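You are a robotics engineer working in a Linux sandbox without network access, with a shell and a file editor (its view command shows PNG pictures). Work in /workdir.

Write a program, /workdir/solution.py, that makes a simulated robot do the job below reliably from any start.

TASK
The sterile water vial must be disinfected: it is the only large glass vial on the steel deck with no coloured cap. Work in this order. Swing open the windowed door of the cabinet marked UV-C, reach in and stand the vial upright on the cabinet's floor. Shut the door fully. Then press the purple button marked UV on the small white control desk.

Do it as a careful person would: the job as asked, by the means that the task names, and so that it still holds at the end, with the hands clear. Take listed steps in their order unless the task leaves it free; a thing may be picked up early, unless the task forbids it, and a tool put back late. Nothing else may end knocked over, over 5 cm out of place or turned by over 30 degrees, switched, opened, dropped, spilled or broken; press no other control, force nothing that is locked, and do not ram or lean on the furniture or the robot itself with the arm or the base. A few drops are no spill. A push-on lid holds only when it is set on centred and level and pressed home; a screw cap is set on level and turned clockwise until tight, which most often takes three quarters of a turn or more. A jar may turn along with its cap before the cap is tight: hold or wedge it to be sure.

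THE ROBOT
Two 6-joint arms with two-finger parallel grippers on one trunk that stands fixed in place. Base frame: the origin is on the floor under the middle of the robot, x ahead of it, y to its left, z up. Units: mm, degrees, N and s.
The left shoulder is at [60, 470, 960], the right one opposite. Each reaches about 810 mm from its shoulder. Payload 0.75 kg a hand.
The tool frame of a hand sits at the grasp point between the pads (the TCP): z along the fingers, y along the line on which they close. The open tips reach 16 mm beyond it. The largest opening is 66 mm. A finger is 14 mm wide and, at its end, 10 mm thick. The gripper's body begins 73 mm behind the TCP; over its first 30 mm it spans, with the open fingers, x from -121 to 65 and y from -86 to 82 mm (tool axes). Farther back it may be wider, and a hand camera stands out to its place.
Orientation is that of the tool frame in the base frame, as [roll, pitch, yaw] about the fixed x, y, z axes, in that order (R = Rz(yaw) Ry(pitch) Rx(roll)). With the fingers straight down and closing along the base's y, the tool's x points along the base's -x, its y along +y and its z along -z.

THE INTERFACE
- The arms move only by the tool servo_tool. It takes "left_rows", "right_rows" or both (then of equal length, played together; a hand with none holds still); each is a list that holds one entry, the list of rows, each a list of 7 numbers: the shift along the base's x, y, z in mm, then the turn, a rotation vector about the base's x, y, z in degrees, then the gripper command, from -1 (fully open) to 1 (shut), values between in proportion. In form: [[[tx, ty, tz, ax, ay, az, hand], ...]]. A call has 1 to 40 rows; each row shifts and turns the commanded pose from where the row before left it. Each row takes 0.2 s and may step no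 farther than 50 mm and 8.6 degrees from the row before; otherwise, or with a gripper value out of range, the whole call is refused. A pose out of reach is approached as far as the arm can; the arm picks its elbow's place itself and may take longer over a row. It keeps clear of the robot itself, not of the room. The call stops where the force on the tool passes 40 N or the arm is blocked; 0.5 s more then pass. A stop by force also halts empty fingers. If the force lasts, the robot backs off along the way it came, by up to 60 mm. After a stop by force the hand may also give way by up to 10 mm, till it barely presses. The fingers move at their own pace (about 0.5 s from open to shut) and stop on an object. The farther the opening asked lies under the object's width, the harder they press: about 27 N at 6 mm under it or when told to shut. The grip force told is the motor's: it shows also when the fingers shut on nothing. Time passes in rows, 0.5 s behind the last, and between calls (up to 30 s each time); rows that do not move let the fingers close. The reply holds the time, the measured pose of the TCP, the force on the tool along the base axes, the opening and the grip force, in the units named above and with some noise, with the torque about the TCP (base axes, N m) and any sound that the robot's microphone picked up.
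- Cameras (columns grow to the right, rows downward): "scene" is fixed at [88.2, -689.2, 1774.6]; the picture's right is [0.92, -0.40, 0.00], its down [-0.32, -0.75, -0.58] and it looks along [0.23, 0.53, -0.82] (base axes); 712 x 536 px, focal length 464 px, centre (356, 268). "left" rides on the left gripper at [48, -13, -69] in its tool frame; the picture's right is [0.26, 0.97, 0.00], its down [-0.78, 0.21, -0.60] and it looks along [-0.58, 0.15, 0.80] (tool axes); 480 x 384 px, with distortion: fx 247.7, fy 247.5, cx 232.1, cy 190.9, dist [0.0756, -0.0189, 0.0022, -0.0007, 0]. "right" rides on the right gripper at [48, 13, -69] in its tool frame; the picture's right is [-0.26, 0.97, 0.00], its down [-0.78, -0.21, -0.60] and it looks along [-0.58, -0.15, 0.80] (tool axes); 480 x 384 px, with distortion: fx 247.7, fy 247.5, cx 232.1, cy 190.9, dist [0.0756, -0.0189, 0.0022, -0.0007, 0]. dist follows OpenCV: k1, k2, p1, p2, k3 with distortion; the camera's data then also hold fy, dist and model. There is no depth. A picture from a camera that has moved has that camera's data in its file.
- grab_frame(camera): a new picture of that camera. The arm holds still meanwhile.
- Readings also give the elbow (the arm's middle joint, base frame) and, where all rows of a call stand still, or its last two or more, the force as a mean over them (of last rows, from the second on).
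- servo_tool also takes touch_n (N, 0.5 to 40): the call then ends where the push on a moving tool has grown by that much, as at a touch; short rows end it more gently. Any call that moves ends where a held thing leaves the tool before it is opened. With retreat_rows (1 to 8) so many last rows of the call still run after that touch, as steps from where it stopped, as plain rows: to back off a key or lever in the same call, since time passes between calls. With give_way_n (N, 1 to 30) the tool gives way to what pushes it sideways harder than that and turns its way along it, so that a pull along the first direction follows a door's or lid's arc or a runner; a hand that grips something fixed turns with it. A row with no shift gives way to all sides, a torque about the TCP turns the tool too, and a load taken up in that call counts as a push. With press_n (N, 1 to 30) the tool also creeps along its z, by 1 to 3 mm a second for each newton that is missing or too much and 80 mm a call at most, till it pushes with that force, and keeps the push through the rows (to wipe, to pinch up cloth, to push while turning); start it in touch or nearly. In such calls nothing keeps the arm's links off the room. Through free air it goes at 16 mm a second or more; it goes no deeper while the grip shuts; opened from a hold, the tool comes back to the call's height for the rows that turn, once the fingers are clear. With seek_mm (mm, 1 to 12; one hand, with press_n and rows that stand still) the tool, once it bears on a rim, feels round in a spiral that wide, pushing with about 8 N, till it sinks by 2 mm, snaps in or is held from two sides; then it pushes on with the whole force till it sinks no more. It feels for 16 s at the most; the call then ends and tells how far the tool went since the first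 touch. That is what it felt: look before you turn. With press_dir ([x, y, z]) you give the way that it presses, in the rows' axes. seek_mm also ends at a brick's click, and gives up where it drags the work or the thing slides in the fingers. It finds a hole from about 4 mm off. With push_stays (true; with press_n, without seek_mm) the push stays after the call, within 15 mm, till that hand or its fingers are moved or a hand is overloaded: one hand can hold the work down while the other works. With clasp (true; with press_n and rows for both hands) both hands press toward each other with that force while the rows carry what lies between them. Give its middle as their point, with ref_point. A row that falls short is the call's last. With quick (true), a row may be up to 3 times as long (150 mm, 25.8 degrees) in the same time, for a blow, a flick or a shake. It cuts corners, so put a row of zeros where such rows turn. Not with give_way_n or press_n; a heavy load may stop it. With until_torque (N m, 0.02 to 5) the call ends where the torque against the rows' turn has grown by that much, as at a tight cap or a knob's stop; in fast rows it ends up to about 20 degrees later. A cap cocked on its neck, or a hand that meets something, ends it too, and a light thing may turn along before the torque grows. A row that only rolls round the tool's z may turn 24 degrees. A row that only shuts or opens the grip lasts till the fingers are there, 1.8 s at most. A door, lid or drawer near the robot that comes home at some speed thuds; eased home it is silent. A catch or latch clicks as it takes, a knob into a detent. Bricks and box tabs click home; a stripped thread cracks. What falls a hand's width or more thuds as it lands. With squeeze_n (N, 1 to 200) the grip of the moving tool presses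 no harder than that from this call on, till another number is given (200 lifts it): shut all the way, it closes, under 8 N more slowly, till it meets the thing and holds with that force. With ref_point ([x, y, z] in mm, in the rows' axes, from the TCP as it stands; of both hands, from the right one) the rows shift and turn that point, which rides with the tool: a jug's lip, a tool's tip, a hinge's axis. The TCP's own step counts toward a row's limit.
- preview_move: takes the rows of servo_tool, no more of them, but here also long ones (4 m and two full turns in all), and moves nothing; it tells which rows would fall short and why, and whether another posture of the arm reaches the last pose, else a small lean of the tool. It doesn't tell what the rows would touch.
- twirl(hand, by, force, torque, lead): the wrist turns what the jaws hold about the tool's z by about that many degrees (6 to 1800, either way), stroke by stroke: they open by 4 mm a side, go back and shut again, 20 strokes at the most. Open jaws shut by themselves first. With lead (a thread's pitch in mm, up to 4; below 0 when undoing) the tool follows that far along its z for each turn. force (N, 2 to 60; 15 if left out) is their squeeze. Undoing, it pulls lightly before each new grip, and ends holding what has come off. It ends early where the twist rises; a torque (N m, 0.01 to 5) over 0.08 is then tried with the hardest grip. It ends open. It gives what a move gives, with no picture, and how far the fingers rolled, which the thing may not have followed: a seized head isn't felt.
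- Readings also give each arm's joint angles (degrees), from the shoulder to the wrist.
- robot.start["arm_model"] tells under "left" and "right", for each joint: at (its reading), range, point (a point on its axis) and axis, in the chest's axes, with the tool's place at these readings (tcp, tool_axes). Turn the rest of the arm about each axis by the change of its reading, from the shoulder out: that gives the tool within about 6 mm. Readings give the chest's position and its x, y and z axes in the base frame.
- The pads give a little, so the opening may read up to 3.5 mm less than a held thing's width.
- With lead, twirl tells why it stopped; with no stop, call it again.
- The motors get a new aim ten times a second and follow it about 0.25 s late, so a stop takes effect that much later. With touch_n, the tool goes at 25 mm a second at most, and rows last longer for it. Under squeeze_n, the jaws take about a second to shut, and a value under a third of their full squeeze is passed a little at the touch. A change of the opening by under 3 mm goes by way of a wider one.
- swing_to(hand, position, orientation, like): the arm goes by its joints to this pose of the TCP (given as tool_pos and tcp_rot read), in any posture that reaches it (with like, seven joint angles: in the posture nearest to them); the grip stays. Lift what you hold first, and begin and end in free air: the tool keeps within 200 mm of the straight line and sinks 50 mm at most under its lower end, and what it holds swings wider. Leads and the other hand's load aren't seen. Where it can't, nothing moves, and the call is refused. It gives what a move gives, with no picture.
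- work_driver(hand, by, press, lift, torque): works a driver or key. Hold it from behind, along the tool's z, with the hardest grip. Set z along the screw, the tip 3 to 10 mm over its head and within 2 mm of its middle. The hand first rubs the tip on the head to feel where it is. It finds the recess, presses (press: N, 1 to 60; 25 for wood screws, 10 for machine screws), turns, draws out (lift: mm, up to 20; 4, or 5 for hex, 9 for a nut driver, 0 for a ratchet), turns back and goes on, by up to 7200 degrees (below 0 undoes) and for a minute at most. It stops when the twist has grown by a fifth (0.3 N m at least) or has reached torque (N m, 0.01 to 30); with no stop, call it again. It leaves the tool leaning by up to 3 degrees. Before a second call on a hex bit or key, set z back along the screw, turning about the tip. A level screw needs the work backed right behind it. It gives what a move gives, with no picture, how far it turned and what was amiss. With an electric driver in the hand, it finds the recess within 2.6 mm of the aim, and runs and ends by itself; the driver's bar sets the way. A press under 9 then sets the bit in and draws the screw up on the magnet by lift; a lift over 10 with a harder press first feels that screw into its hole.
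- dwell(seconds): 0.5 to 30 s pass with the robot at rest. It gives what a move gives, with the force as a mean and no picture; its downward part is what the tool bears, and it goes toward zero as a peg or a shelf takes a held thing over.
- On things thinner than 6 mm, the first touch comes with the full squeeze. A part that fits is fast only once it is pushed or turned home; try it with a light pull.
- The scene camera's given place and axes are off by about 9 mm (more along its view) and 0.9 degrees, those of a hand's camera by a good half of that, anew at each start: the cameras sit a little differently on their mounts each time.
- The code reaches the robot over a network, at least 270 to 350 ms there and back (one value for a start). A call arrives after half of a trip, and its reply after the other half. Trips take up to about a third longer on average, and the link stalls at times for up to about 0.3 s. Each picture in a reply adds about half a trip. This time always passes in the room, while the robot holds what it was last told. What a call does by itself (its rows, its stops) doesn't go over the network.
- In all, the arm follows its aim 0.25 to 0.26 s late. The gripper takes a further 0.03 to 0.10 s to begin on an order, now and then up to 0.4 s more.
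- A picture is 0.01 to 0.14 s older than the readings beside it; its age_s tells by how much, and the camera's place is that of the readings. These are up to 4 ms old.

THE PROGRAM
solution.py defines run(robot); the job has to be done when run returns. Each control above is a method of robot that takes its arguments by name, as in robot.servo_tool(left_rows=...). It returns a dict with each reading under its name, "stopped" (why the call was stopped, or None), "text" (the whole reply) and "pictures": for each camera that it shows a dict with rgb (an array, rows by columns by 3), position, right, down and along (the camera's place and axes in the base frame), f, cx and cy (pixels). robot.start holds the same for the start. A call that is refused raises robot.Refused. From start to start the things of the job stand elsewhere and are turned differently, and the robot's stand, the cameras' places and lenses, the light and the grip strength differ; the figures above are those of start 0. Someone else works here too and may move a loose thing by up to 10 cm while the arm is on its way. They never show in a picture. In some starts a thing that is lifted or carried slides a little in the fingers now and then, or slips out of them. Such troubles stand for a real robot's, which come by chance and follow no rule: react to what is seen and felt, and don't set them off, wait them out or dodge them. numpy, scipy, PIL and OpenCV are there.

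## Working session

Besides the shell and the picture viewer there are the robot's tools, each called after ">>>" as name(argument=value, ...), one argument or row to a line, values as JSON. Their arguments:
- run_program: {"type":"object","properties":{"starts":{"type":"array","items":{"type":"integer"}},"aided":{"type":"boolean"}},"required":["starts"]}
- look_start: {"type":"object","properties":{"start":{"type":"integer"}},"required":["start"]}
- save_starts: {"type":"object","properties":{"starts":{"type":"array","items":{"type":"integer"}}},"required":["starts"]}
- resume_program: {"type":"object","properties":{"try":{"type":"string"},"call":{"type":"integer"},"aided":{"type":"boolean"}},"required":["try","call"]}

Start 0 reads:
clock: 0.0
left_tool_pos: [337.3, 247.0, 1110.5]
left_tcp_rot: [179.6, -0.6, 179.9]
left_force: [1.2, 0.1, 0.0]
left_moment: [0.01, -0.02, -0.03]
left_grip_width: 65.8
left_finger_force: 0.2
left_joint angles: [38.8, 0.6, 0.0, 79.7, 0.1, 100.5, 38.6]
left_elbow: [109.3, 431.4, 1256.5]
right_tool_pos: [366.9, -665.9, 1039.4]
right_tcp_rot: [179.0, -1.6, -180.0]
right_force: [1.4, 0.2, -0.7]
right_moment: [-0.01, 0.02, 0.02]
right_grip_width: 65.9
right_finger_force: 0.1
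right_joint angles: [-32.5, 2.3, 0.0, 91.2, 0.0, 88.4, -32.6]
right_elbow: [120.1, -507.6, 1256.4]
chest position: [0.1, 0.0, 960.0]
chest axes: [[1.0, -0.0002, 0.0], [0.0002, 1.0, 0.0], [0.0, 0.0, 1.0]]
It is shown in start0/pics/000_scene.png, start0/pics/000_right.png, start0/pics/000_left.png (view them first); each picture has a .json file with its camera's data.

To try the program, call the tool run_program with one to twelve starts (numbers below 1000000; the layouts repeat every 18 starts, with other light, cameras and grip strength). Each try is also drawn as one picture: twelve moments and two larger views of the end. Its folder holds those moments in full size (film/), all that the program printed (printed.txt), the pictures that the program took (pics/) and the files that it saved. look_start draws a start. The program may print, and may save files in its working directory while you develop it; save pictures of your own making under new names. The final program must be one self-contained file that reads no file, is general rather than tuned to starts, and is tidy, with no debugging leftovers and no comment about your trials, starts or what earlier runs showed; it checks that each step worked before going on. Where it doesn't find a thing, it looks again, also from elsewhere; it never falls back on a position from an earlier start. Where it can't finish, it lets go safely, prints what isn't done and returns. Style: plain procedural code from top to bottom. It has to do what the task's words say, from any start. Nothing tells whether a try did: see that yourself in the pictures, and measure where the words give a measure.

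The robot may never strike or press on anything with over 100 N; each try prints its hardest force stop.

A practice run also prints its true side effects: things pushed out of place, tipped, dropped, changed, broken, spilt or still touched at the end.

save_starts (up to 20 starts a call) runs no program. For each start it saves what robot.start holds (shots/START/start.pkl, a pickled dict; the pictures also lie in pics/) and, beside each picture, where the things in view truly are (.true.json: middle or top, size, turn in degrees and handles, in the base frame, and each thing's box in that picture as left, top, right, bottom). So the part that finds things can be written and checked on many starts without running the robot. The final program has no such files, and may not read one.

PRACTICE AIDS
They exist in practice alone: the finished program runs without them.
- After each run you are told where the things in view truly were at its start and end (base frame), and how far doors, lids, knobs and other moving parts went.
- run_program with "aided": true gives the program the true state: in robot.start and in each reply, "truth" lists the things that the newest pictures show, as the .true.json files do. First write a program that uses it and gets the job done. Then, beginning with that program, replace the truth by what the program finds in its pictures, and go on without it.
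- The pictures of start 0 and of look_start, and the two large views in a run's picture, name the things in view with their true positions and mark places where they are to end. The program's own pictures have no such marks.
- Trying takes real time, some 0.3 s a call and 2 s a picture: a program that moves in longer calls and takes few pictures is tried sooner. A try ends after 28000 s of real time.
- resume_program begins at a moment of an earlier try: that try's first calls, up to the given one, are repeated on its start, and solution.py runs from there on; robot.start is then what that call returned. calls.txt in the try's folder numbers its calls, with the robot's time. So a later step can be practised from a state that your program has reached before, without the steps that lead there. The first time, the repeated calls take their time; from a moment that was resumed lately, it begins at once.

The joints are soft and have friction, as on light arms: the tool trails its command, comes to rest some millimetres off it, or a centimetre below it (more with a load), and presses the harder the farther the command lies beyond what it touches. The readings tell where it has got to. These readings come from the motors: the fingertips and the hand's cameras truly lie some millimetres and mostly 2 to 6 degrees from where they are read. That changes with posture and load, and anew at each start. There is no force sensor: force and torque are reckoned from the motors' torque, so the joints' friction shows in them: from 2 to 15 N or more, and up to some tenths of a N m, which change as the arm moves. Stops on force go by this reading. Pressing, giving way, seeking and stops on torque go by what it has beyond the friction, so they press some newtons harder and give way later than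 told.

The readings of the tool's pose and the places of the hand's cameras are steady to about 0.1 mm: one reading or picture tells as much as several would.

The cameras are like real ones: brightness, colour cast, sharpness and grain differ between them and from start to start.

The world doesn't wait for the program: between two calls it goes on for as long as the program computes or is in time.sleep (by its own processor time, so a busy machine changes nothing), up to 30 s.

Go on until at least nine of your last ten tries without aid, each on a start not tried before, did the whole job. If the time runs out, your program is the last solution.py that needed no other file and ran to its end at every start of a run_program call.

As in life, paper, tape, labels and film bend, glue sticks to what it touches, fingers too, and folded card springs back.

```bash
cd /workdir; ls -laR . | head -50; cat start0/pics/*.json; nproc; free -g; python3 -c "import cv2, scipy, numpy; print(cv2.__version__, scipy.__version__, numpy.__version__)"
```

```text
.:
total 16
drwxr-xr-x  4 agent agent 4096 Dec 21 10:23 .
drwxr-xr-x 22 root  root  4096 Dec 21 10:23 ..
drwxr-xr-x  2 agent agent 4096 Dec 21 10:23 pics
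drwxr-xr-x  3 agent agent 4096 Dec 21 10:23 start0

./pics:
total 8
drwxr-xr-x 2 agent agent 4096 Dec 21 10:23 .
drwxr-xr-x 4 agent agent 4096 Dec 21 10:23 ..

./start0:
total 12
drwxr-xr-x 3 agent agent 4096 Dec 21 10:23 .
drwxr-xr-x 4 agent agent 4096 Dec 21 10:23 ..
drwxr-xr-x 2 agent agent 4096 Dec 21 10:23 pics

./start0/pics:
total 920
drwxr-xr-x 2 agent agent   4096 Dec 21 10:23 .
drwxr-xr-x 3 agent agent   4096 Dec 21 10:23 ..
-rw-r--r-- 1 agent agent    274 Jan  1  1970 000_left.json
-rw-r--r-- 1 agent agent 227468 Jan  1  1970 000_left.png
-rw-r--r-- 1 agent agent    276 Jan  1  1970 000_right.json
-rw-r--r-- 1 agent agent 206325 Jan  1  1970 000_right.png
-rw-r--r-- 1 agent agent    195 Jan  1  1970 000_scene.json
-rw-r--r-- 1 agent agent 481102 Jan  1  1970 000_scene.png
{"position": [289.2, 232.9, 1181.3], "right": [-0.2534, 0.9674, 0.0087], "down": [0.7822, 0.1996, 0.5902], "along": [0.5691, 0.1563, -0.8072], "f": 247.7, "cx": 232.1, "cy": 190.9, "fy": 247.5, "dist": [0.0756, -0.0189, 0.0022, -0.0007, 0], "model": "radial", "age_s": 0.03}{"position": [321.1, -654.5, 1109.7], "right": [0.2571, 0.9663, 0.0099], "down": [0.792, -0.2166, 0.5708], "along": [0.5537, -0.1389, -0.8211], "f": 247.7, "cx": 232.1, "cy": 190.9, "fy": 247.5, "dist": [0.0756, -0.0189, 0.0022, -0.0007, 0], "model": "radial", "age_s": 0.028}{"position": [88.2, -689.2, 1774.6], "right": [0.9175, -0.3978, 0.0], "down": [-0.3245, -0.7484, -0.5784], "along": [0.2301, 0.5307, -0.8158], "f": 464.1, "cx": 356.0, "cy": 268.0, "age_s": 0.09}2
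               total        used        free      shared  buff/cache   available
Mem:               3           0           3           0           0           3
Swap:              0           0           0
4.12.0 1.16.1 2.3.5
```

View /workdir/start0/pics/000_scene.png

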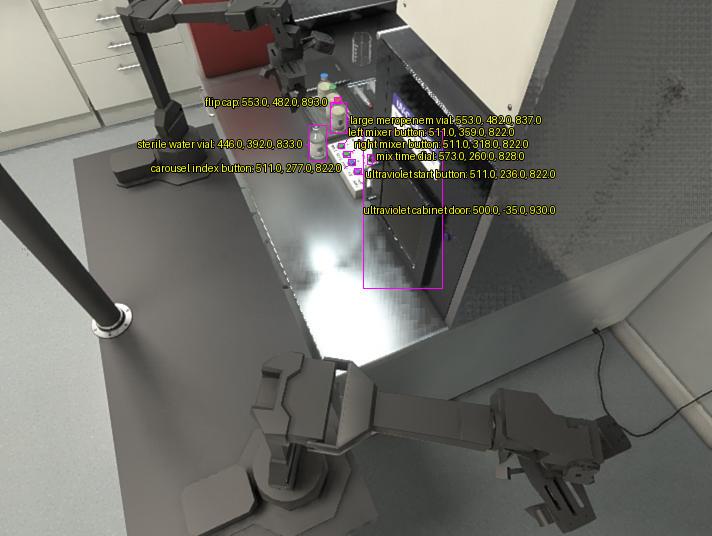

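View /workdir/start0/pics/000_right.png

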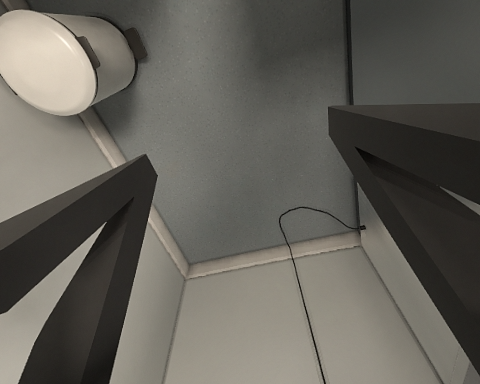

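View /workdir/start0/pics/000_left.png

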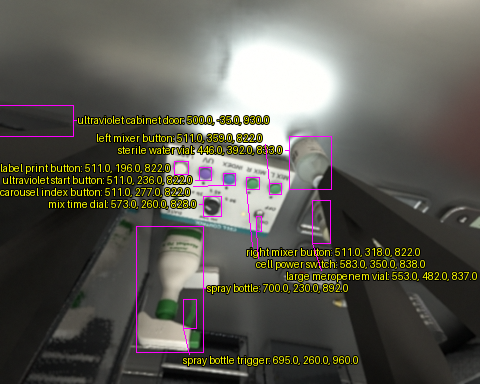

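>>> save_starts(
  starts=[0,1,2,3,4,5,6,7,8,9,10,11,12,13,14,15,16,17],
)

```text
shots/0: start.pkl, pics/000_scene.true.json, pics/000_right.true.json, pics/000_left.true.json
shots/1: start.pkl, pics/000_scene.true.json, pics/000_right.true.json, pics/000_left.true.json
shots/2: start.pkl, pics/000_scene.true.json, pics/000_right.true.json, pics/000_left.true.json
shots/3: start.pkl, pics/000_scene.true.json, pics/000_right.true.json, pics/000_left.true.json
shots/4: start.pkl, pics/000_scene.true.json, pics/000_right.true.json, pics/000_left.true.json
shots/5: start.pkl, pics/000_scene.true.json, pics/000_right.true.json, pics/000_left.true.json
shots/6: start.pkl, pics/000_scene.true.json, pics/000_right.true.json, pics/000_left.true.json
shots/7: start.pkl, pics/000_scene.true.json, pics/000_right.true.json, pics/000_left.true.json
shots/8: start.pkl, pics/000_scene.true.json, pics/000_right.true.json, pics/000_left.true.json
shots/9: start.pkl, pics/000_scene.true.json, pics/000_right.true.json, pics/000_left.true.json
shots/10: start.pkl, pics/000_scene.true.json, pics/000_right.true.json, pics/000_left.true.json
shots/11: start.pkl, pics/000_scene.true.json, pics/000_right.true.json, pics/000_left.true.json
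shots/12: start.pkl, pics/000_scene.true.json, pics/000_right.true.json, pics/000_left.true.json
shots/13: start.pkl, pics/000_scene.true.json, pics/000_right.true.json, pics/000_left.true.json
shots/14: start.pkl, pics/000_scene.true.json, pics/000_right.true.json, pics/000_left.true.json
shots/15: start.pkl, pics/000_scene.true.json, pics/000_right.true.json, pics/000_left.true.json
shots/16: start.pkl, pics/000_scene.true.json, pics/000_right.true.json, pics/000_left.true.json
shots/17: start.pkl, pics/000_scene.true.json, pics/000_right.true.json, pics/000_left.true.json
```

```bash
cd /workdir; ls -R shots/0; cat shots/0/pics/*.true.json; python3 -c "
import pickle,pprint
d=pickle.load(open('shots/0/start.pkl','rb'))
for k,v in d.items():
    if k=='pictures':
        for c,p in v.items():
            print(c,{a:(b.shape if a=='rgb' else b) for a,b in p.items()})
    else: print(k,':',v)
"
```

```text
shots/0:
pics
start.pkl

shots/0/pics:
000_left.json
000_left.png
000_left.true.json
000_right.json
000_right.png
000_right.true.json
000_scene.json
000_scene.png
000_scene.true.json
{"time_s": 0.0, "things": [{"name": "ultraviolet cabinet door", "centre": [500.0, -35.0, 930.0], "handles": [[462.0, 80.0, 930.0]], "moves": "turns", "axis": [0.0, 0.0, 1.0], "pivot": [494.0, -185.0, 0.0], "now": 0.0, "shut_open": [0.0, 120.0], "box": [-20, 105, 73, 136]}, {"name": "sterile water vial", "centre": [446.0, 392.0, 833.0], "size": [49.0, 49.0, 107.0], "yaw": -94.0, "tilt": 0, "foot_top_z": [780.0, 887.0], "box": [289, 136, 331, 189]}, {"name": "ultraviolet start button", "centre": [511.0, 236.0, 822.0], "handles": [[511.0, 236.0, 827.0]], "moves": "slides", "axis": [0.0, 0.0, -1.0], "now": -0.0, "shut_open": [0.0, 4.0], "box": [199, 167, 211, 180]}, {"name": "carousel index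 button", "centre": [511.0, 277.0, 822.0], "handles": [[511.0, 277.0, 827.0]], "moves": "slides", "axis": [0.0, 0.0, -1.0], "now": -0.0, "shut_open": [0.0, 4.0], "box": [223, 173, 235, 185]}, {"name": "label print button", "centre": [511.0, 196.0, 822.0], "handles": [[511.0, 196.0, 827.0]], "moves": "slides", "axis": [0.0, 0.0, -1.0], "now": -0.0, "shut_open": [0.0, 4.0], "box": [174, 161, 188, 174]}, {"name": "right mixer button", "centre": [511.0, 318.0, 822.0], "handles": [[511.0, 318.0, 827.0]], "moves": "slides", "axis": [0.0, 0.0, -1.0], "now": -0.0, "shut_open": [0.0, 4.0], "box": [246, 177, 259, 189]}, {"name": "left mixer button", "centre": [511.0, 359.0, 822.0], "handles": [[511.0, 359.0, 827.0]], "moves": "slides", "axis": [0.0, 0.0, -1.0], "now": -0.0, "shut_open": [0.0, 4.0], "box": [269, 183, 281, 194]}, {"name": "mix time dial", "centre": [573.0, 260.0, 828.0], "handles": [[573.0, 260.0, 831.0]], "moves": "turns", "axis": [0.0, 0.0, -1.0], "pivot": [573.0, 260.0, 818.0], "now": -60.0, "shut_open": [-60.0, 60.0], "box": [203, 196, 221, 216]}, {"name": "cell power switch", "centre": [583.0, 350.0, 838.0], "handles": [[585.0, 350.0, 844.0]], "moves": "turns", "axis": [0.0, 1.0, 0.0], "pivot": [576.0, 350.0, 821.0], "now": 22.0, "shut_open": [-22.0, 22.0], "box": [256, 216, 261, 231]}, {"name": "flip cap", "centre": [553.0, 482.0, 893.0], "size": [24.0, 24.0, 4.0], "yaw": -96.0, "tilt": 0, "foot_top_z": [891.0, 895.0]}, {"name": "spray bottle trigger", "centre": [695.0, 260.0, 960.0], "handles": [[694.0, 267.0, 955.0]], "moves": "turns", "axis": [-0.98, -0.17, 0.0], "pivot": [695.0, 256.0, 983.0], "now": -0.0, "shut_open": [0.0, 20.0], "box": [183, 299, 196, 328]}, {"name": "large meropenem vial", "centre": [553.0, 482.0, 837.0], "size": [49.0, 49.0, 107.0], "yaw":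 -96.0, "tilt": 0, "foot_top_z": [784.0, 891.0], "box": [312, 200, 330, 243]}, {"name": "spray bottle", "centre": [700.0, 230.0, 892.0], "size": [99.0, 52.0, 225.0], "yaw": -80.0, "tilt": 0, "foot_top_z": [780.0, 1005.0], "box": [136, 226, 203, 352]}]}{"time_s": 0.0, "things": [{"name": "ultraviolet cabinet door", "centre": [500.0, -35.0, 930.0], "handles": [[462.0, 80.0, 930.0]], "moves": "turns", "axis": [0.0, 0.0, 1.0], "pivot": [494.0, -185.0, 0.0], "now": 0.0, "shut_open": [0.0, 120.0]}, {"name": "sterile water vial", "centre": [446.0, 392.0, 833.0], "size": [49.0, 49.0, 107.0], "yaw": -94.0, "tilt": 0, "foot_top_z": [780.0, 887.0]}, {"name": "ultraviolet start button", "centre": [511.0, 236.0, 822.0], "handles": [[511.0, 236.0, 827.0]], "moves": "slides", "axis": [0.0, 0.0, -1.0], "now": -0.0, "shut_open": [0.0, 4.0]}, {"name": "carousel index button", "centre": [511.0, 277.0, 822.0], "handles": [[511.0, 277.0, 827.0]], "moves": "slides", "axis": [0.0, 0.0, -1.0], "now": -0.0, "shut_open": [0.0, 4.0]}, {"name": "label print button", "centre": [511.0, 196.0, 822.0], "handles": [[511.0, 196.0, 827.0]], "moves": "slides", "axis": [0.0, 0.0, -1.0], "now": -0.0, "shut_open": [0.0, 4.0]}, {"name": "right mixer button", "centre": [511.0, 318.0, 822.0], "handles": [[511.0, 318.0, 827.0]], "moves": "slides", "axis": [0.0, 0.0, -1.0], "now": -0.0, "shut_open": [0.0, 4.0]}, {"name": "left mixer button", "centre": [511.0, 359.0, 822.0], "handles": [[511.0, 359.0, 827.0]], "moves": "slides", "axis": [0.0, 0.0, -1.0], "now": -0.0, "shut_open": [0.0, 4.0]}, {"name": "mix time dial", "centre": [573.0, 260.0, 828.0], "handles": [[573.0, 260.0, 831.0]], "moves": "turns", "axis": [0.0, 0.0, -1.0], "pivot": [573.0, 260.0, 818.0], "now": -60.0, "shut_open": [-60.0, 60.0]}, {"name": "cell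 power switch", "centre": [583.0, 350.0, 838.0], "handles": [[585.0, 350.0, 844.0]], "moves": "turns", "axis": [0.0, 1.0, 0.0], "pivot": [576.0, 350.0, 821.0], "now": 22.0, "shut_open": [-22.0, 22.0]}, {"name": "flip cap", "centre": [553.0, 482.0, 893.0], "size": [24.0, 24.0, 4.0], "yaw": -96.0, "tilt": 0, "foot_top_z": [891.0, 895.0]}, {"name": "spray bottle trigger", "centre": [695.0, 260.0, 960.0], "handles": [[694.0, 267.0, 955.0]], "moves": "turns", "axis": [-0.98, -0.17, 0.0], "pivot": [695.0, 256.0, 983.0], "now": -0.0, "shut_open": [0.0, 20.0]}, {"name": "large meropenem vial", "centre": [553.0, 482.0, 837.0], "size": [49.0, 49.0, 107.0], "yaw": -96.0, "tilt": 0, "foot_top_z": [784.0, 891.0]}, {"name": "spray bottle", "centre": [700.0, 230.0, 892.0], "size": [99.0, 52.0, 225.0], "yaw": -80.0, "tilt": 0, "foot_top_z": [780.0, 1005.0]}]}{"time_s": 0.0, "things": [{"name": "ultraviolet cabinet door", "centre": [500.0, -35.0, 930.0], "handles": [[462.0, 80.0, 930.0]], "moves": "turns", "axis": [0.0, 0.0, 1.0], "pivot": [494.0, -185.0, 0.0], "now": 0.0, "shut_open": [0.0, 120.0], "box": [363, 131, 442, 288]}, {"name": "sterile water vial", "centre": [446.0, 392.0, 833.0], "size": [49.0, 49.0, 107.0], "yaw": -94.0, "tilt": 0, "foot_top_z": [780.0, 887.0], "box": [309, 125, 326, 160]}, {"name": "ultraviolet start button", "centre": [511.0, 236.0, 822.0], "handles": [[511.0, 236.0, 827.0]], "moves": "slides", "axis": [0.0, 0.0, -1.0], "now": -0.0, "shut_open": [0.0, 4.0], "box": [354, 168, 361, 174]}, {"name": "carousel index button", "centre": [511.0, 277.0, 822.0], "handles": [[511.0, 277.0, 827.0]], "moves": "slides", "axis": [0.0, 0.0, -1.0], "now": -0.0, "shut_open": [0.0, 4.0], "box": [348, 159, 355, 165]}, {"name": "label print button", "centre": [511.0, 196.0, 822.0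], "handles": [[511.0, 196.0, 827.0]], "moves": "slides", "axis": [0.0, 0.0, -1.0], "now": -0.0, "shut_open": [0.0, 4.0]}, {"name": "right mixer button", "centre": [511.0, 318.0, 822.0], "handles": [[511.0, 318.0, 827.0]], "moves": "slides", "axis": [0.0, 0.0, -1.0], "now": -0.0, "shut_open": [0.0, 4.0], "box": [343, 151, 350, 157]}, {"name": "left mixer button", "centre": [511.0, 359.0, 822.0], "handles": [[511.0, 359.0, 827.0]], "moves": "slides", "axis": [0.0, 0.0, -1.0], "now": -0.0, "shut_open": [0.0, 4.0], "box": [338, 143, 344, 148]}, {"name": "mix time dial", "centre": [573.0, 260.0, 828.0], "handles": [[573.0, 260.0, 831.0]], "moves": "turns", "axis": [0.0, 0.0, -1.0], "pivot": [573.0, 260.0, 818.0], "now": -60.0, "shut_open": [-60.0, 60.0], "box": [367, 154, 372, 164]}, {"name": "cell power switch", "centre": [583.0, 350.0, 838.0], "handles": [[585.0, 350.0, 844.0]], "moves": "turns", "axis": [0.0, 1.0, 0.0], "pivot": [576.0, 350.0, 821.0], "now": 22.0, "shut_open": [-22.0, 22.0]}, {"name": "flip cap", "centre": [553.0, 482.0, 893.0], "size": [24.0, 24.0, 4.0], "yaw": -96.0, "tilt": 0, "foot_top_z": [891.0, 895.0], "box": [334, 97, 341, 103]}, {"name": "spray bottle trigger", "centre": [695.0, 260.0, 960.0], "handles": [[694.0, 267.0, 955.0]], "moves": "turns", "axis": [-0.98, -0.17, 0.0], "pivot": [695.0, 256.0, 983.0], "now": -0.0, "shut_open": [0.0, 20.0]}, {"name": "large meropenem vial", "centre": [553.0, 482.0, 837.0], "size": [49.0, 49.0, 107.0], "yaw": -96.0, "tilt": 0, "foot_top_z": [784.0, 891.0], "box": [330, 102, 346, 133]}, {"name": "spray bottle", "centre": [700.0, 230.0, 892.0], "size": [99.0, 52.0, 225.0], "yaw": -80.0, "tilt": 0, "foot_top_z": [780.0, 1005.0]}]}stopped : None
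text : clock: 0.0
left_tool_pos: [337.3, 247.0, 1110.5]
left_tcp_rot: [179.6, -0.6, 179.9]
left_force: [1.2, 0.1, 0.0]
left_moment: [0.01, -0.02, -0.03]
left_grip_width: 65.8
left_finger_force: 0.2
left_joint angles: [38.8, 0.6, 0.0, 79.7, 0.1, 100.5, 38.6]
left_elbow: [109.3, 431.4, 1256.5]
right_tool_pos: [366.9, -665.9, 1039.4]
right_tcp_rot: [179.0, -1.6, -180.0]
right_force: [1.4, 0.2, -0.7]
right_moment: [-0.01, 0.02, 0.02]
right_grip_width: 65.9
right_finger_force: 0.1
right_joint angles: [-32.5, 2.3, 0.0, 91.2, 0.0, 88.4, -32.6]
right_elbow: [120.1, -507.6, 1256.4]
chest position: [0.1, 0.0, 960.0]
chest axes: [[1.0, -0.0002, 0.0], [0.0002, 1.0, 0.0], [0.0, 0.0, 1.0]]
clock : 0.0
left_tool_pos : [337.3, 247.0, 1110.5]
left_tcp_rot : [179.6, -0.6, 179.9]
left_force : [1.2, 0.1, 0.0]
left_moment : [0.01, -0.02, -0.03]
left_grip_width : 65.8
left_finger_force : 0.2
left_joint angles : [38.8, 0.6, 0.0, 79.7, 0.1, 100.5, 38.6]
left_elbow : [109.3, 431.4, 1256.5]
right_tool_pos : [366.9, -665.9, 1039.4]
right_tcp_rot : [179.0, -1.6, -180.0]
right_force : [1.4, 0.2, -0.7]
right_moment : [-0.01, 0.02, 0.02]
right_grip_width : 65.9
right_finger_force : 0.1
right_joint angles : [-32.5, 2.3, 0.0, 91.2, 0.0, 88.4, -32.6]
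right_elbow : [120.1, -507.6, 1256.4]
chest position : [0.1, 0.0, 960.0]
chest axes : [[1.0, -0.0002, 0.0], [0.0002, 1.0, 0.0], [0.0, 0.0, 1.0]]
scene {'position': array([  88.2, -689.2, 1774.6]), 'right': array([ 0.9175, -0.3978,  0.    ]), 'down': array([-0.3245, -0.7484, -0.5784]), 'along': array([ 0.2301,  0.5307, -0.8158]), 'f': 464.1, 'cx': 356.0, 'cy': 268.0, 'age_s': 0.09, 'rgb': (536, 712, 3)}
right {'position': array([ 321.1, -654.5, 1109.7]), 'right': array([0.2571, 0.9663, 0.0099]), 'down': array([ 0.792 , -0.2166,  0.5708]), 'along': array([ 0.5537, -0.1389, -0.8211]), 'f': 247.7, 'cx': 232.1, 'cy': 190.9, 'fy': 247.5, 'dist': array([ 0.0756, -0.0189,  0.0022, -0.0007,  0.    ]), 'model': 'radial', 'age_s': 0.028, 'rgb': (384, 480, 3)}
left {'position': array([ 289.2,  232.9, 1181.3]), 'right': array([-0.2534,  0.9674,  0.0087]), 'down': array([0.7822, 0.1996, 0.5902]), 'along': array([ 0.5691,  0.1563, -0.8072]), 'f': 247.7, 'cx': 232.1, 'cy': 190.9, 'fy': 247.5, 'dist': array([ 0.0756, -0.0189,  0.0022, -0.0007,  0.    ]), 'model': 'radial', 'age_s': 0.03, 'rgb': (384, 480, 3)}
arm_model : {'left': {'at': [38.78, 0.57, 0.0, 79.65, 0.09, 100.48, 38.65], 'range': [[-175.0, 175.0], [-104.0, 70.0], [0.0, 0.0], [2.0, 178.0], [-175.0, 175.0], [-105.0, 126.0], [-175.0, 175.0]], 'point': [[60.0, 470.0, -48.0], [60.0, 470.0, 0.0], [60.0, 470.0, 0.0], [108.8, 430.8, 299.4], [262.4, 307.4, 333.3], [339.2, 245.6, 350.3], [338.1, 246.3, 245.6]], 'axis': [[0.0, 0.0, -1.0], [0.6264, 0.7795, 0.0], [0.0, 0.0, 0.0], [0.6264, 0.7795, 0.0], [-0.7682, 0.6173, -0.1698], [0.6266, 0.7794, -0.0015], [0.0105, -0.0065, 0.9999]], 'slides': [False, False, False, False, False, False, False], 'tcp': [337.2, 246.9, 150.6], 'tool_axes': [[-1.0, 0.0018, 0.0097], [0.0019, 1.0, 0.0065], [-0.0097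, 0.0065, -0.9999]]}, 'right': {'at': [-32.54, 2.28, 0.0, 91.22, 0.0, 88.44, -32.57], 'range': [[-175.0, 175.0], [-104.0, 70.0], [0.0, 0.0], [2.0, 178.0], [-175.0, 175.0], [-105.0, 126.0], [-175.0, 175.0]], 'point': [[60.0, -470.0, -48.1], [60.0, -470.0, 0.0], [60.0, -470.0, 0.0], [120.2, -508.4, 297.4], [288.5, -615.8, 285.2], [372.7, -669.5, 279.1], [369.7, -667.6, 174.4]], 'axis': [[0.0, 0.0, 1.0], [0.5379, 0.843, 0.0], [0.0, 0.0, 0.0], [0.5379, 0.843, 0.0], [0.8414, -0.5369, -0.0611], [0.5379, 0.843, -0.0001], [-0.0287, 0.0182, -0.9994]], 'slides': [False, False, False, False, False, False, False], 'tcp': [367.0, -665.9, 79.4], 'tool_axes': [[-0.9996, 0.0001, 0.0279], [0.0006, 0.9998, 0.0182], [-0.0279, 0.0182, -0.9994]]}}
```

```bash
cd /workdir; cat > /tmp/summ.py <<'E'
import pickle,json,glob,sys
import numpy as np
for s in sorted(int(x.split('/')[-1]) for x in glob.glob('shots/*')):
    d=pickle.load(open(f'shots/{s}/start.pkl','rb'))
    T={}
    for c in ['scene','left','right']:
        for t in json.load(open(f'shots/{s}/pics/000_{c}.true.json'))['things']: T[t['name']]=t
    print('==',s,'L',d['left_tool_pos'],d['left_tcp_rot'],'R',d['right_tool_pos'],d['right_tcp_rot'],'scene',d['pictures']['scene']['position'],d['pictures']['scene']['along'],d['pictures']['scene']['f'], d['chest position'], d['arm_model']['left']['point'][1])
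    for n,t in T.items():
        if 'button' in n and 'ultra' not in n and 'left mixer' not in n: continue
        if n in('mix time dial','cell power switch','spray bottle trigger','flip cap'): continue
        print('   ',n,t['centre'],t.get('handles',''),t.get('pivot',''),t.get('axis',''),t.get('shut_open',''),t.get('size',''),t.get('foot_top_z',''),t.get('yaw',''))
E
python3 /tmp/summ.py
python3 - <<'E'
from PIL import Image
for k in range(3):
    im=Image.new('RGB',(712*3,536*2))
    for i in range(6):
        im.paste(Image.open(f'/workdir/shots/{k*6+i}/pics/000_scene.png'),((i%3)*712,(i//3)*536))
    im.save(f'/tmp/sc{k}.png')
E
```

```text
== 0 L [337.3, 247.0, 1110.5] [179.6, -0.6, 179.9] R [366.9, -665.9, 1039.4] [179.0, -1.6, -180.0] scene [  88.2 -689.2 1774.6] [ 0.2301  0.5307 -0.8158] 464.1 [0.1, 0.0, 960.0] [60.0, 470.0, 0.0]
    ultraviolet cabinet door [500.0, -35.0, 930.0] [[462.0, 80.0, 930.0]] [494.0, -185.0, 0.0] [0.0, 0.0, 1.0] [0.0, 120.0]   
    sterile water vial [446.0, 392.0, 833.0]     [49.0, 49.0, 107.0] [780.0, 887.0] -94.0
    ultraviolet start button [511.0, 236.0, 822.0] [[511.0, 236.0, 827.0]]  [0.0, 0.0, -1.0] [0.0, 4.0]   
    left mixer button [511.0, 359.0, 822.0] [[511.0, 359.0, 827.0]]  [0.0, 0.0, -1.0] [0.0, 4.0]   
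    large meropenem vial [553.0, 482.0, 837.0]     [49.0, 49.0, 107.0] [784.0, 891.0] -96.0
    spray bottle [700.0, 230.0, 892.0]     [99.0, 52.0, 225.0] [780.0, 1005.0] -80.0
== 1 L [375.0, 351.9, 1106.8] [179.7, -0.5, 179.9] R [381.2, -641.2, 1038.2] [179.1, -1.9, -179.7] scene [-545.1  525.4 1640.9] [ 0.6891 -0.4525 -0.566 ] 736.3 [-0.1, 0.0, 959.9] [60.0, 470.0, 0.0]
    ultraviolet cabinet door [500.0, 15.0, 930.0] [[462.0, 130.0, 930.0]] [494.0, -135.0, 0.0] [0.0, 0.0, 1.0] [0.0, 120.0]   
    sterile water vial [277.0, 303.0, 833.0]     [49.0, 49.0, 107.0] [780.0, 887.0] 104.0
    ultraviolet start button [511.0, 287.0, 822.0] [[511.0, 287.0, 827.0]]  [0.0, 0.0, -1.0] [0.0, 4.0]   
    left mixer button [511.0, 409.0, 822.0] [[511.0, 409.0, 827.0]]  [0.0, 0.0, -1.0] [0.0, 4.0]   
    large meropenem vial [553.0, 532.0, 837.0]     [49.0, 49.0, 107.0] [784.0, 891.0] -96.0
    spray bottle [700.0, 280.0, 892.0]     [99.0, 52.0, 225.0] [780.0, 1005.0] -80.0
    large ampicillin vial [564.0, 600.0, 837.0]     [49.0, 49.0, 107.0] [784.0, 891.0] -111.0
    steel vial tray [550.0, 600.0, 789.0]     [210.0, 130.0, 18.0] [780.0, 798.0] -89.0
== 2 L [361.4, 210.2, 1051.9] [179.6, -0.6, 179.9] R [335.0, -708.2, 1040.6] [178.5, -1.5, -180.0] scene [ 213.2  404.4 1687.5] [ 0.1582 -0.4606 -0.8734] 650.2 [-0.0, 0.1, 960.0] [60.0, 470.0, 0.0]
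    ultraviolet cabinet door [550.0, -85.0, 930.0] [[512.0, 30.0, 930.0]] [544.0, -235.0, 0.0] [0.0, 0.0, 1.0] [0.0, 120.0]   
    sterile water vial [439.0, 251.0, 833.0]     [49.0, 49.0, 107.0] [780.0, 887.0] 93.0
    ultraviolet start button [561.0, 186.0, 822.0] [[561.0, 186.0, 827.0]]  [0.0, 0.0, -1.0] [0.0, 4.0]   
    left mixer button [561.0, 309.0, 822.0] [[561.0, 309.0, 827.0]]  [0.0, 0.0, -1.0] [0.0, 4.0]   
    large meropenem vial [603.0, 432.0, 837.0]     [49.0, 49.0, 107.0] [784.0, 891.0] -96.0
    spray bottle [750.0, 180.0, 892.0]     [99.0, 52.0, 225.0] [780.0, 1005.0] -80.0
    right cell drawer [391.0, 80.0, 635.0] [[244.0, 80.0, 665.0]]  [-1.0, 0.0, 0.0] [0.0, 360.0]   
    large ampicillin vial [614.0, 500.0, 837.0]     [49.0, 49.0, 107.0] [784.0, 891.0] -111.0
== 3 L [335.1, 250.1, 1115.5] [179.7, -0.5, 179.9] R [388.1, -628.3, 1036.9] [179.2, -1.9, 180.0] scene [  49.1 -893.3 1491.2] [ 0.3115  0.7905 -0.5273] 639.0 [0.1, 0.1, 959.9] [60.0, 470.0, 0.0]
    ultraviolet cabinet door [500.0, 15.0, 930.0] [[462.0, 130.0, 930.0]] [494.0, -135.0, 0.0] [0.0, 0.0, 1.0] [0.0, 120.0]   
    sterile water vial [376.0, 460.0, 833.0]     [49.0, 49.0, 107.0] [780.0, 887.0] 132.0
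    ultraviolet start button [511.0, 287.0, 822.0] [[511.0, 287.0, 827.0]]  [0.0, 0.0, -1.0] [0.0, 4.0]   
    left mixer button [511.0, 409.0, 822.0] [[511.0, 409.0, 827.0]]  [0.0, 0.0, -1.0] [0.0, 4.0]   
    spray bottle [700.0, 280.0, 892.0]     [99.0, 52.0, 225.0] [780.0, 1005.0] -80.0
== 4 L [279.5, 79.6, 1051.1] [179.4, -0.3, -180.0] R [304.0, -181.3, 1109.2] [-179.7, -0.4, -179.9] scene [ 293.6 -805.4 1467.8] [ 0.0677  0.8246 -0.5617] 655.6 [-0.0, 0.1, 960.0] [60.0, 470.0, 0.0]
    ultraviolet cabinet door [500.0, -135.0, 930.0] [[462.0, -20.0, 930.0]] [494.0, -285.0, 0.0] [0.0, 0.0, 1.0] [0.0, 120.0]   
    sterile water vial [446.0, 241.0, 833.0]     [49.0, 49.0, 107.0] [780.0, 887.0] 21.0
    ultraviolet start button [511.0, 137.0, 822.0] [[511.0, 137.0, 827.0]]  [0.0, 0.0, -1.0] [0.0, 4.0]   
    left mixer button [511.0, 259.0, 822.0] [[511.0, 259.0, 827.0]]  [0.0, 0.0, -1.0] [0.0, 4.0]   
== 5 L [297.8, 192.5, 1111.2] [179.5, -0.3, 179.9] R [369.0, -659.2, 1048.5] [180.0, 0.1, 179.9] scene [ 147.2 -746.5 1750.1] [ 0.0885  0.7083 -0.7003] 736.3 [0.0, -0.2, 960.0] [60.0, 470.0, 0.0]
    ultraviolet cabinet door [500.0, -35.0, 930.0] [[462.0, 80.0, 930.0]] [494.0, -185.0, 0.0] [0.0, 0.0, 1.0] [0.0, 120.0]   
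    sterile water vial [337.0, 431.0, 833.0]     [49.0, 49.0, 107.0] [780.0, 887.0] -79.0
    ultraviolet start button [511.0, 236.0, 822.0] [[511.0, 236.0, 827.0]]  [0.0, 0.0, -1.0] [0.0, 4.0]   
    left mixer button [511.0, 359.0, 822.0] [[511.0, 359.0, 827.0]]  [0.0, 0.0, -1.0] [0.0, 4.0]   
== 6 L [303.8, 287.2, 1156.4] [179.7, -0.4, 179.9] R [381.9, -633.3, 1054.3] [179.9, -0.4, 179.9] scene [-326.9  357.3 1535.8] [ 0.7165 -0.3588 -0.5982] 586.0 [0.1, -0.2, 960.1] [60.0, 470.0, 0.0]
    ultraviolet cabinet door [500.0, 15.0, 930.0] [[462.0, 130.0, 930.0]] [494.0, -135.0, 0.0] [0.0, 0.0, 1.0] [0.0, 120.0]   
    sterile water vial [407.0, 402.0, 833.0]     [49.0, 49.0, 107.0] [780.0, 887.0] 118.0
    ultraviolet start button [511.0, 286.0, 822.0] [[511.0, 286.0, 827.0]]  [0.0, 0.0, -1.0] [0.0, 4.0]   
    left mixer button [511.0, 409.0, 822.0] [[511.0, 409.0, 827.0]]  [0.0, 0.0, -1.0] [0.0, 4.0]   
== 7 L [364.2, 259.3, 1052.3] [179.7, -0.5, 179.9] R [275.6, -91.0, 1104.6] [-179.4, -0.2, 179.9] scene [ 345.5 -595.3 1634.7] [-0.1076  0.6694 -0.7351] 644.5 [0.0, -0.1, 959.9] [60.0, 470.0, 0.0]
    ultraviolet cabinet door [500.0, -35.0, 930.0] [[462.0, 80.0, 930.0]] [494.0, -185.0, 0.0] [0.0, 0.0, 1.0] [0.0, 120.0]   
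    sterile water vial [418.0, 237.0, 833.0]     [49.0, 49.0, 107.0] [780.0, 887.0] 99.0
    ultraviolet start button [511.0, 237.0, 822.0] [[511.0, 237.0, 827.0]]  [0.0, 0.0, -1.0] [0.0, 4.0]   
    left mixer button [511.0, 359.0, 822.0] [[511.0, 359.0, 827.0]]  [0.0, 0.0, -1.0] [0.0, 4.0]   
    large meropenem vial [553.0, 482.0, 837.0]     [49.0, 49.0, 107.0] [784.0, 891.0] -96.0
    spray bottle [700.0, 230.0, 892.0]     [99.0, 52.0, 225.0] [780.0, 1005.0] -80.0
    large ampicillin vial [564.0, 550.0, 837.0]     [49.0, 49.0, 107.0] [784.0, 891.0] -111.0
    steel vial tray [550.0, 550.0, 789.0]     [210.0, 130.0, 18.0] [780.0, 798.0] -89.0
== 8 L [291.5, 202.6, 1139.7] [179.5, -0.3, 179.9] R [332.9, -119.7, 1051.2] [-179.6, -0.5, -179.9] scene [ 672.2  546.4 1563. ] [-0.4645 -0.5057 -0.727 ] 637.0 [0.0, -0.0, 960.0] [60.0, 470.0, 0.0]
    ultraviolet cabinet door [500.0, -35.0, 930.0] [[462.0, 80.0, 930.0]] [494.0, -185.0, 0.0] [0.0, 0.0, 1.0] [0.0, 120.0]   
    sterile water vial [297.0, 225.0, 833.0]     [49.0, 49.0, 107.0] [780.0, 887.0] 67.0
    ultraviolet start button [511.0, 236.0, 822.0] [[511.0, 236.0, 827.0]]  [0.0, 0.0, -1.0] [0.0, 4.0]   
    left mixer button [511.0, 359.0, 822.0] [[511.0, 359.0, 827.0]]  [0.0, 0.0, -1.0] [0.0, 4.0]   
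== 9 L [328.6, 131.6, 1051.0] [179.4, -0.3, -180.0] R [342.3, -702.9, 1065.7] [179.1, -1.4, -180.0] scene [  231.4 -1080.7  1967. ] [ 0.0439  0.7344 -0.6772] 736.3 [0.1, -0.2, 960.2] [60.0, 470.0, 0.0]
    ultraviolet cabinet door [550.0, -85.0, 930.0] [[512.0, 30.0, 930.0]] [544.0, -235.0, 0.0] [0.0, 0.0, 1.0] [0.0, 120.0]   
    sterile water vial [422.0, 336.0, 833.0]     [49.0, 49.0, 107.0] [780.0, 887.0] -135.0
    ultraviolet start button [561.0, 187.0, 822.0] [[561.0, 187.0, 827.0]]  [0.0, 0.0, -1.0] [0.0, 4.0]   
    left mixer button [561.0, 309.0, 822.0] [[561.0, 309.0, 827.0]]  [0.0, 0.0, -1.0] [0.0, 4.0]   
    right cell drawer [390.0, 80.0, 635.0] [[244.0, 80.0, 665.0]]  [-1.0, 0.0, 0.0] [0.0, 360.0]   
== 10 L [308.8, 173.8, 1073.1] [179.5, -0.4, 179.9] R [350.5, -685.2, 1052.1] [180.0, -0.4, 179.9] scene [-155.   353.  1571.8] [ 0.5854 -0.4439 -0.6784] 617.9 [0.1, -0.1, 959.9] [60.0, 470.0, 0.0]
    ultraviolet cabinet door [500.0, -35.0, 930.0] [[462.0, 80.0, 930.0]] [494.0, -185.0, 0.0] [0.0, 0.0, 1.0] [0.0, 120.0]   
    sterile water vial [301.0, 167.0, 833.0]     [49.0, 49.0, 107.0] [780.0, 887.0] -48.0
    ultraviolet start button [511.0, 236.0, 822.0] [[511.0, 236.0, 827.0]]  [0.0, 0.0, -1.0] [0.0, 4.0]   
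    left mixer button [511.0, 359.0, 822.0] [[511.0, 359.0, 827.0]]  [0.0, 0.0, -1.0] [0.0, 4.0]   
    spray bottle [700.0, 230.0, 892.0]     [99.0, 52.0, 225.0] [780.0, 1005.0] -80.0
== 11 L [334.5, 117.3, 1051.7] [179.5, -0.3, 180.0] R [322.3, -145.6, 1051.1] [-179.5, -0.5, 180.0] scene [ 708.8  466.9 1588.7] [-0.4666 -0.4791 -0.7435] 587.9 [0.0, -0.1, 960.0] [60.0, 470.0, 0.0]
    ultraviolet cabinet door [550.0, -85.0, 930.0] [[512.0, 30.0, 930.0]] [544.0, -235.0, 0.0] [0.0, 0.0, 1.0] [0.0, 120.0]   
    sterile water vial [347.0, 162.0, 833.0]     [49.0, 49.0, 107.0] [780.0, 887.0] -103.0
    ultraviolet start button [561.0, 187.0, 822.0] [[561.0, 187.0, 827.0]]  [0.0, 0.0, -1.0] [0.0, 4.0]   
    left mixer button [561.0, 309.0, 822.0] [[561.0, 309.0, 827.0]]  [0.0, 0.0, -1.0] [0.0, 4.0]   
== 12 L [342.3, 240.5, 1052.4] [179.6, -0.5, 179.9] R [361.8, -671.1, 1049.7] [-179.9, -0.1, 180.0] scene [-604.3  454.9 1652.8] [ 0.7652 -0.3507 -0.5398] 736.3 [0.1, 0.1, 960.0] [60.0, 470.0, 0.0]
    ultraviolet cabinet door [500.0, -35.0, 930.0] [[462.0, 80.0, 930.0]] [494.0, -185.0, 0.0] [0.0, 0.0, 1.0] [0.0, 120.0]   
    sterile water vial [355.0, 323.0, 833.0]     [49.0, 49.0, 107.0] [780.0, 887.0] -21.0
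    ultraviolet start button [511.0, 237.0, 822.0] [[511.0, 237.0, 827.0]]  [0.0, 0.0, -1.0] [0.0, 4.0]   
    left mixer button [511.0, 359.0, 822.0] [[511.0, 359.0, 827.0]]  [0.0, 0.0, -1.0] [0.0, 4.0]   
    spray bottle [700.0, 230.0, 892.0]     [99.0, 52.0, 225.0] [780.0, 1005.0] -80.0
    large ampicillin vial [564.0, 550.0, 837.0]     [49.0, 49.0, 107.0] [784.0, 891.0] -111.0
== 13 L [282.4, 67.5, 1083.6] [179.3, -0.3, 180.0] R [312.3, -166.5, 1115.3] [-179.6, -0.4, -179.9] scene [  36.1  512.1 1979.3] [ 0.2202 -0.4764 -0.8512] 736.3 [0.1, 0.0, 959.9] [60.0, 470.0, 0.0]
    ultraviolet cabinet door [500.0, -135.0, 930.0] [[462.0, -20.0, 930.0]] [494.0, -285.0, 0.0] [0.0, 0.0, 1.0] [0.0, 120.0]   
    sterile water vial [360.0, 124.0, 833.0]     [49.0, 49.0, 107.0] [780.0, 887.0] 31.0
    ultraviolet start button [511.0, 137.0, 822.0] [[511.0, 137.0, 827.0]]  [0.0, 0.0, -1.0] [0.0, 4.0]   
    left mixer button [511.0, 259.0, 822.0] [[511.0, 259.0, 827.0]]  [0.0, 0.0, -1.0] [0.0, 4.0]   
== 14 L [312.9, 166.0, 1050.9] [179.5, -0.5, -180.0] R [314.1, -164.1, 1116.4] [-179.4, -0.4, 180.0] scene [ 482.   417.3 1693. ] [-0.2217 -0.4553 -0.8623] 625.3 [-0.0, 0.0, 960.1] [60.0, 470.0, 0.0]
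    ultraviolet cabinet door [550.0, -85.0, 930.0] [[512.0, 30.0, 930.0]] [544.0, -235.0, 0.0] [0.0, 0.0, 1.0] [0.0, 120.0]   
    sterile water vial [320.0, 153.0, 833.0]     [49.0, 49.0, 107.0] [780.0, 887.0] 89.0
    ultraviolet start button [561.0, 187.0, 822.0] [[561.0, 187.0, 827.0]]  [0.0, 0.0, -1.0] [0.0, 4.0]   
    left mixer button [561.0, 309.0, 822.0] [[561.0, 309.0, 827.0]]  [0.0, 0.0, -1.0] [0.0, 4.0]   
    right cell drawer [390.0, 80.0, 635.0] [[244.0, 80.0, 665.0]]  [-1.0, 0.0, 0.0] [0.0, 360.0]   
== 15 L [314.1, 164.8, 1116.5] [179.4, -0.4, -180.0] R [314.9, -162.0, 1105.6] [-179.5, -0.4, -179.9] scene [ 440.3  595.9 1530.3] [-0.143  -0.705  -0.6947] 672.6 [-0.1, -0.0, 959.9] [60.0, 470.0, 0.0]
    ultraviolet cabinet door [550.0, -85.0, 930.0] [[512.0, 30.0, 930.0]] [544.0, -235.0, 0.0] [0.0, 0.0, 1.0] [0.0, 120.0]   
    sterile water vial [327.0, 169.0, 833.0]     [49.0, 49.0, 107.0] [780.0, 887.0] 2.0
    ultraviolet start button [561.0, 187.0, 822.0] [[561.0, 187.0, 827.0]]  [0.0, 0.0, -1.0] [0.0, 4.0]   
    left mixer button [561.0, 309.0, 822.0] [[561.0, 309.0, 827.0]]  [0.0, 0.0, -1.0] [0.0, 4.0]   
== 16 L [278.7, 81.1, 1051.2] [179.4, -0.4, 180.0] R [319.6, -152.1, 1051.9] [-179.6, -0.6, -179.9] scene [ 712.3  516.7 1616.5] [-0.5158 -0.4901 -0.7027] 662.5 [-0.2, -0.1, 960.2] [60.0, 470.0, 0.0]
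    ultraviolet cabinet door [500.0, -135.0, 930.0] [[462.0, -20.0, 930.0]] [494.0, -285.0, 0.0] [0.0, 0.0, 1.0] [0.0, 120.0]   
    sterile water vial [382.0, 304.0, 833.0]     [49.0, 49.0, 107.0] [780.0, 887.0] -136.0
    ultraviolet start button [511.0, 137.0, 822.0] [[511.0, 137.0, 827.0]]  [0.0, 0.0, -1.0] [0.0, 4.0]   
    left mixer button [511.0, 259.0, 822.0] [[511.0, 259.0, 827.0]]  [0.0, 0.0, -1.0] [0.0, 4.0]   
== 17 L [317.9, 155.3, 1051.6] [179.5, -0.5, 179.9] R [343.9, -696.9, 1038.6] [178.6, -1.6, -180.0] scene [ 332.9 -890.1 1665.9] [-0.0385  0.7834 -0.6203] 736.3 [0.1, 0.1, 960.0] [60.0, 470.0, 0.0]
    ultraviolet cabinet door [550.0, -85.0, 930.0] [[512.0, 30.0, 930.0]] [544.0, -235.0, 0.0] [0.0, 0.0, 1.0] [0.0, 120.0]   
    sterile water vial [431.0, 382.0, 833.0]     [49.0, 49.0, 107.0] [780.0, 887.0] 2.0
    ultraviolet start button [561.0, 187.0, 822.0] [[561.0, 187.0, 827.0]]  [0.0, 0.0, -1.0] [0.0, 4.0]   
    left mixer button [561.0, 309.0, 822.0] [[561.0, 309.0, 827.0]]  [0.0, 0.0, -1.0] [0.0, 4.0]   
    right cell drawer [390.0, 80.0, 635.0] [[244.0, 80.0, 665.0]]  [-1.0, 0.0, 0.0] [0.0, 360.0]   
```

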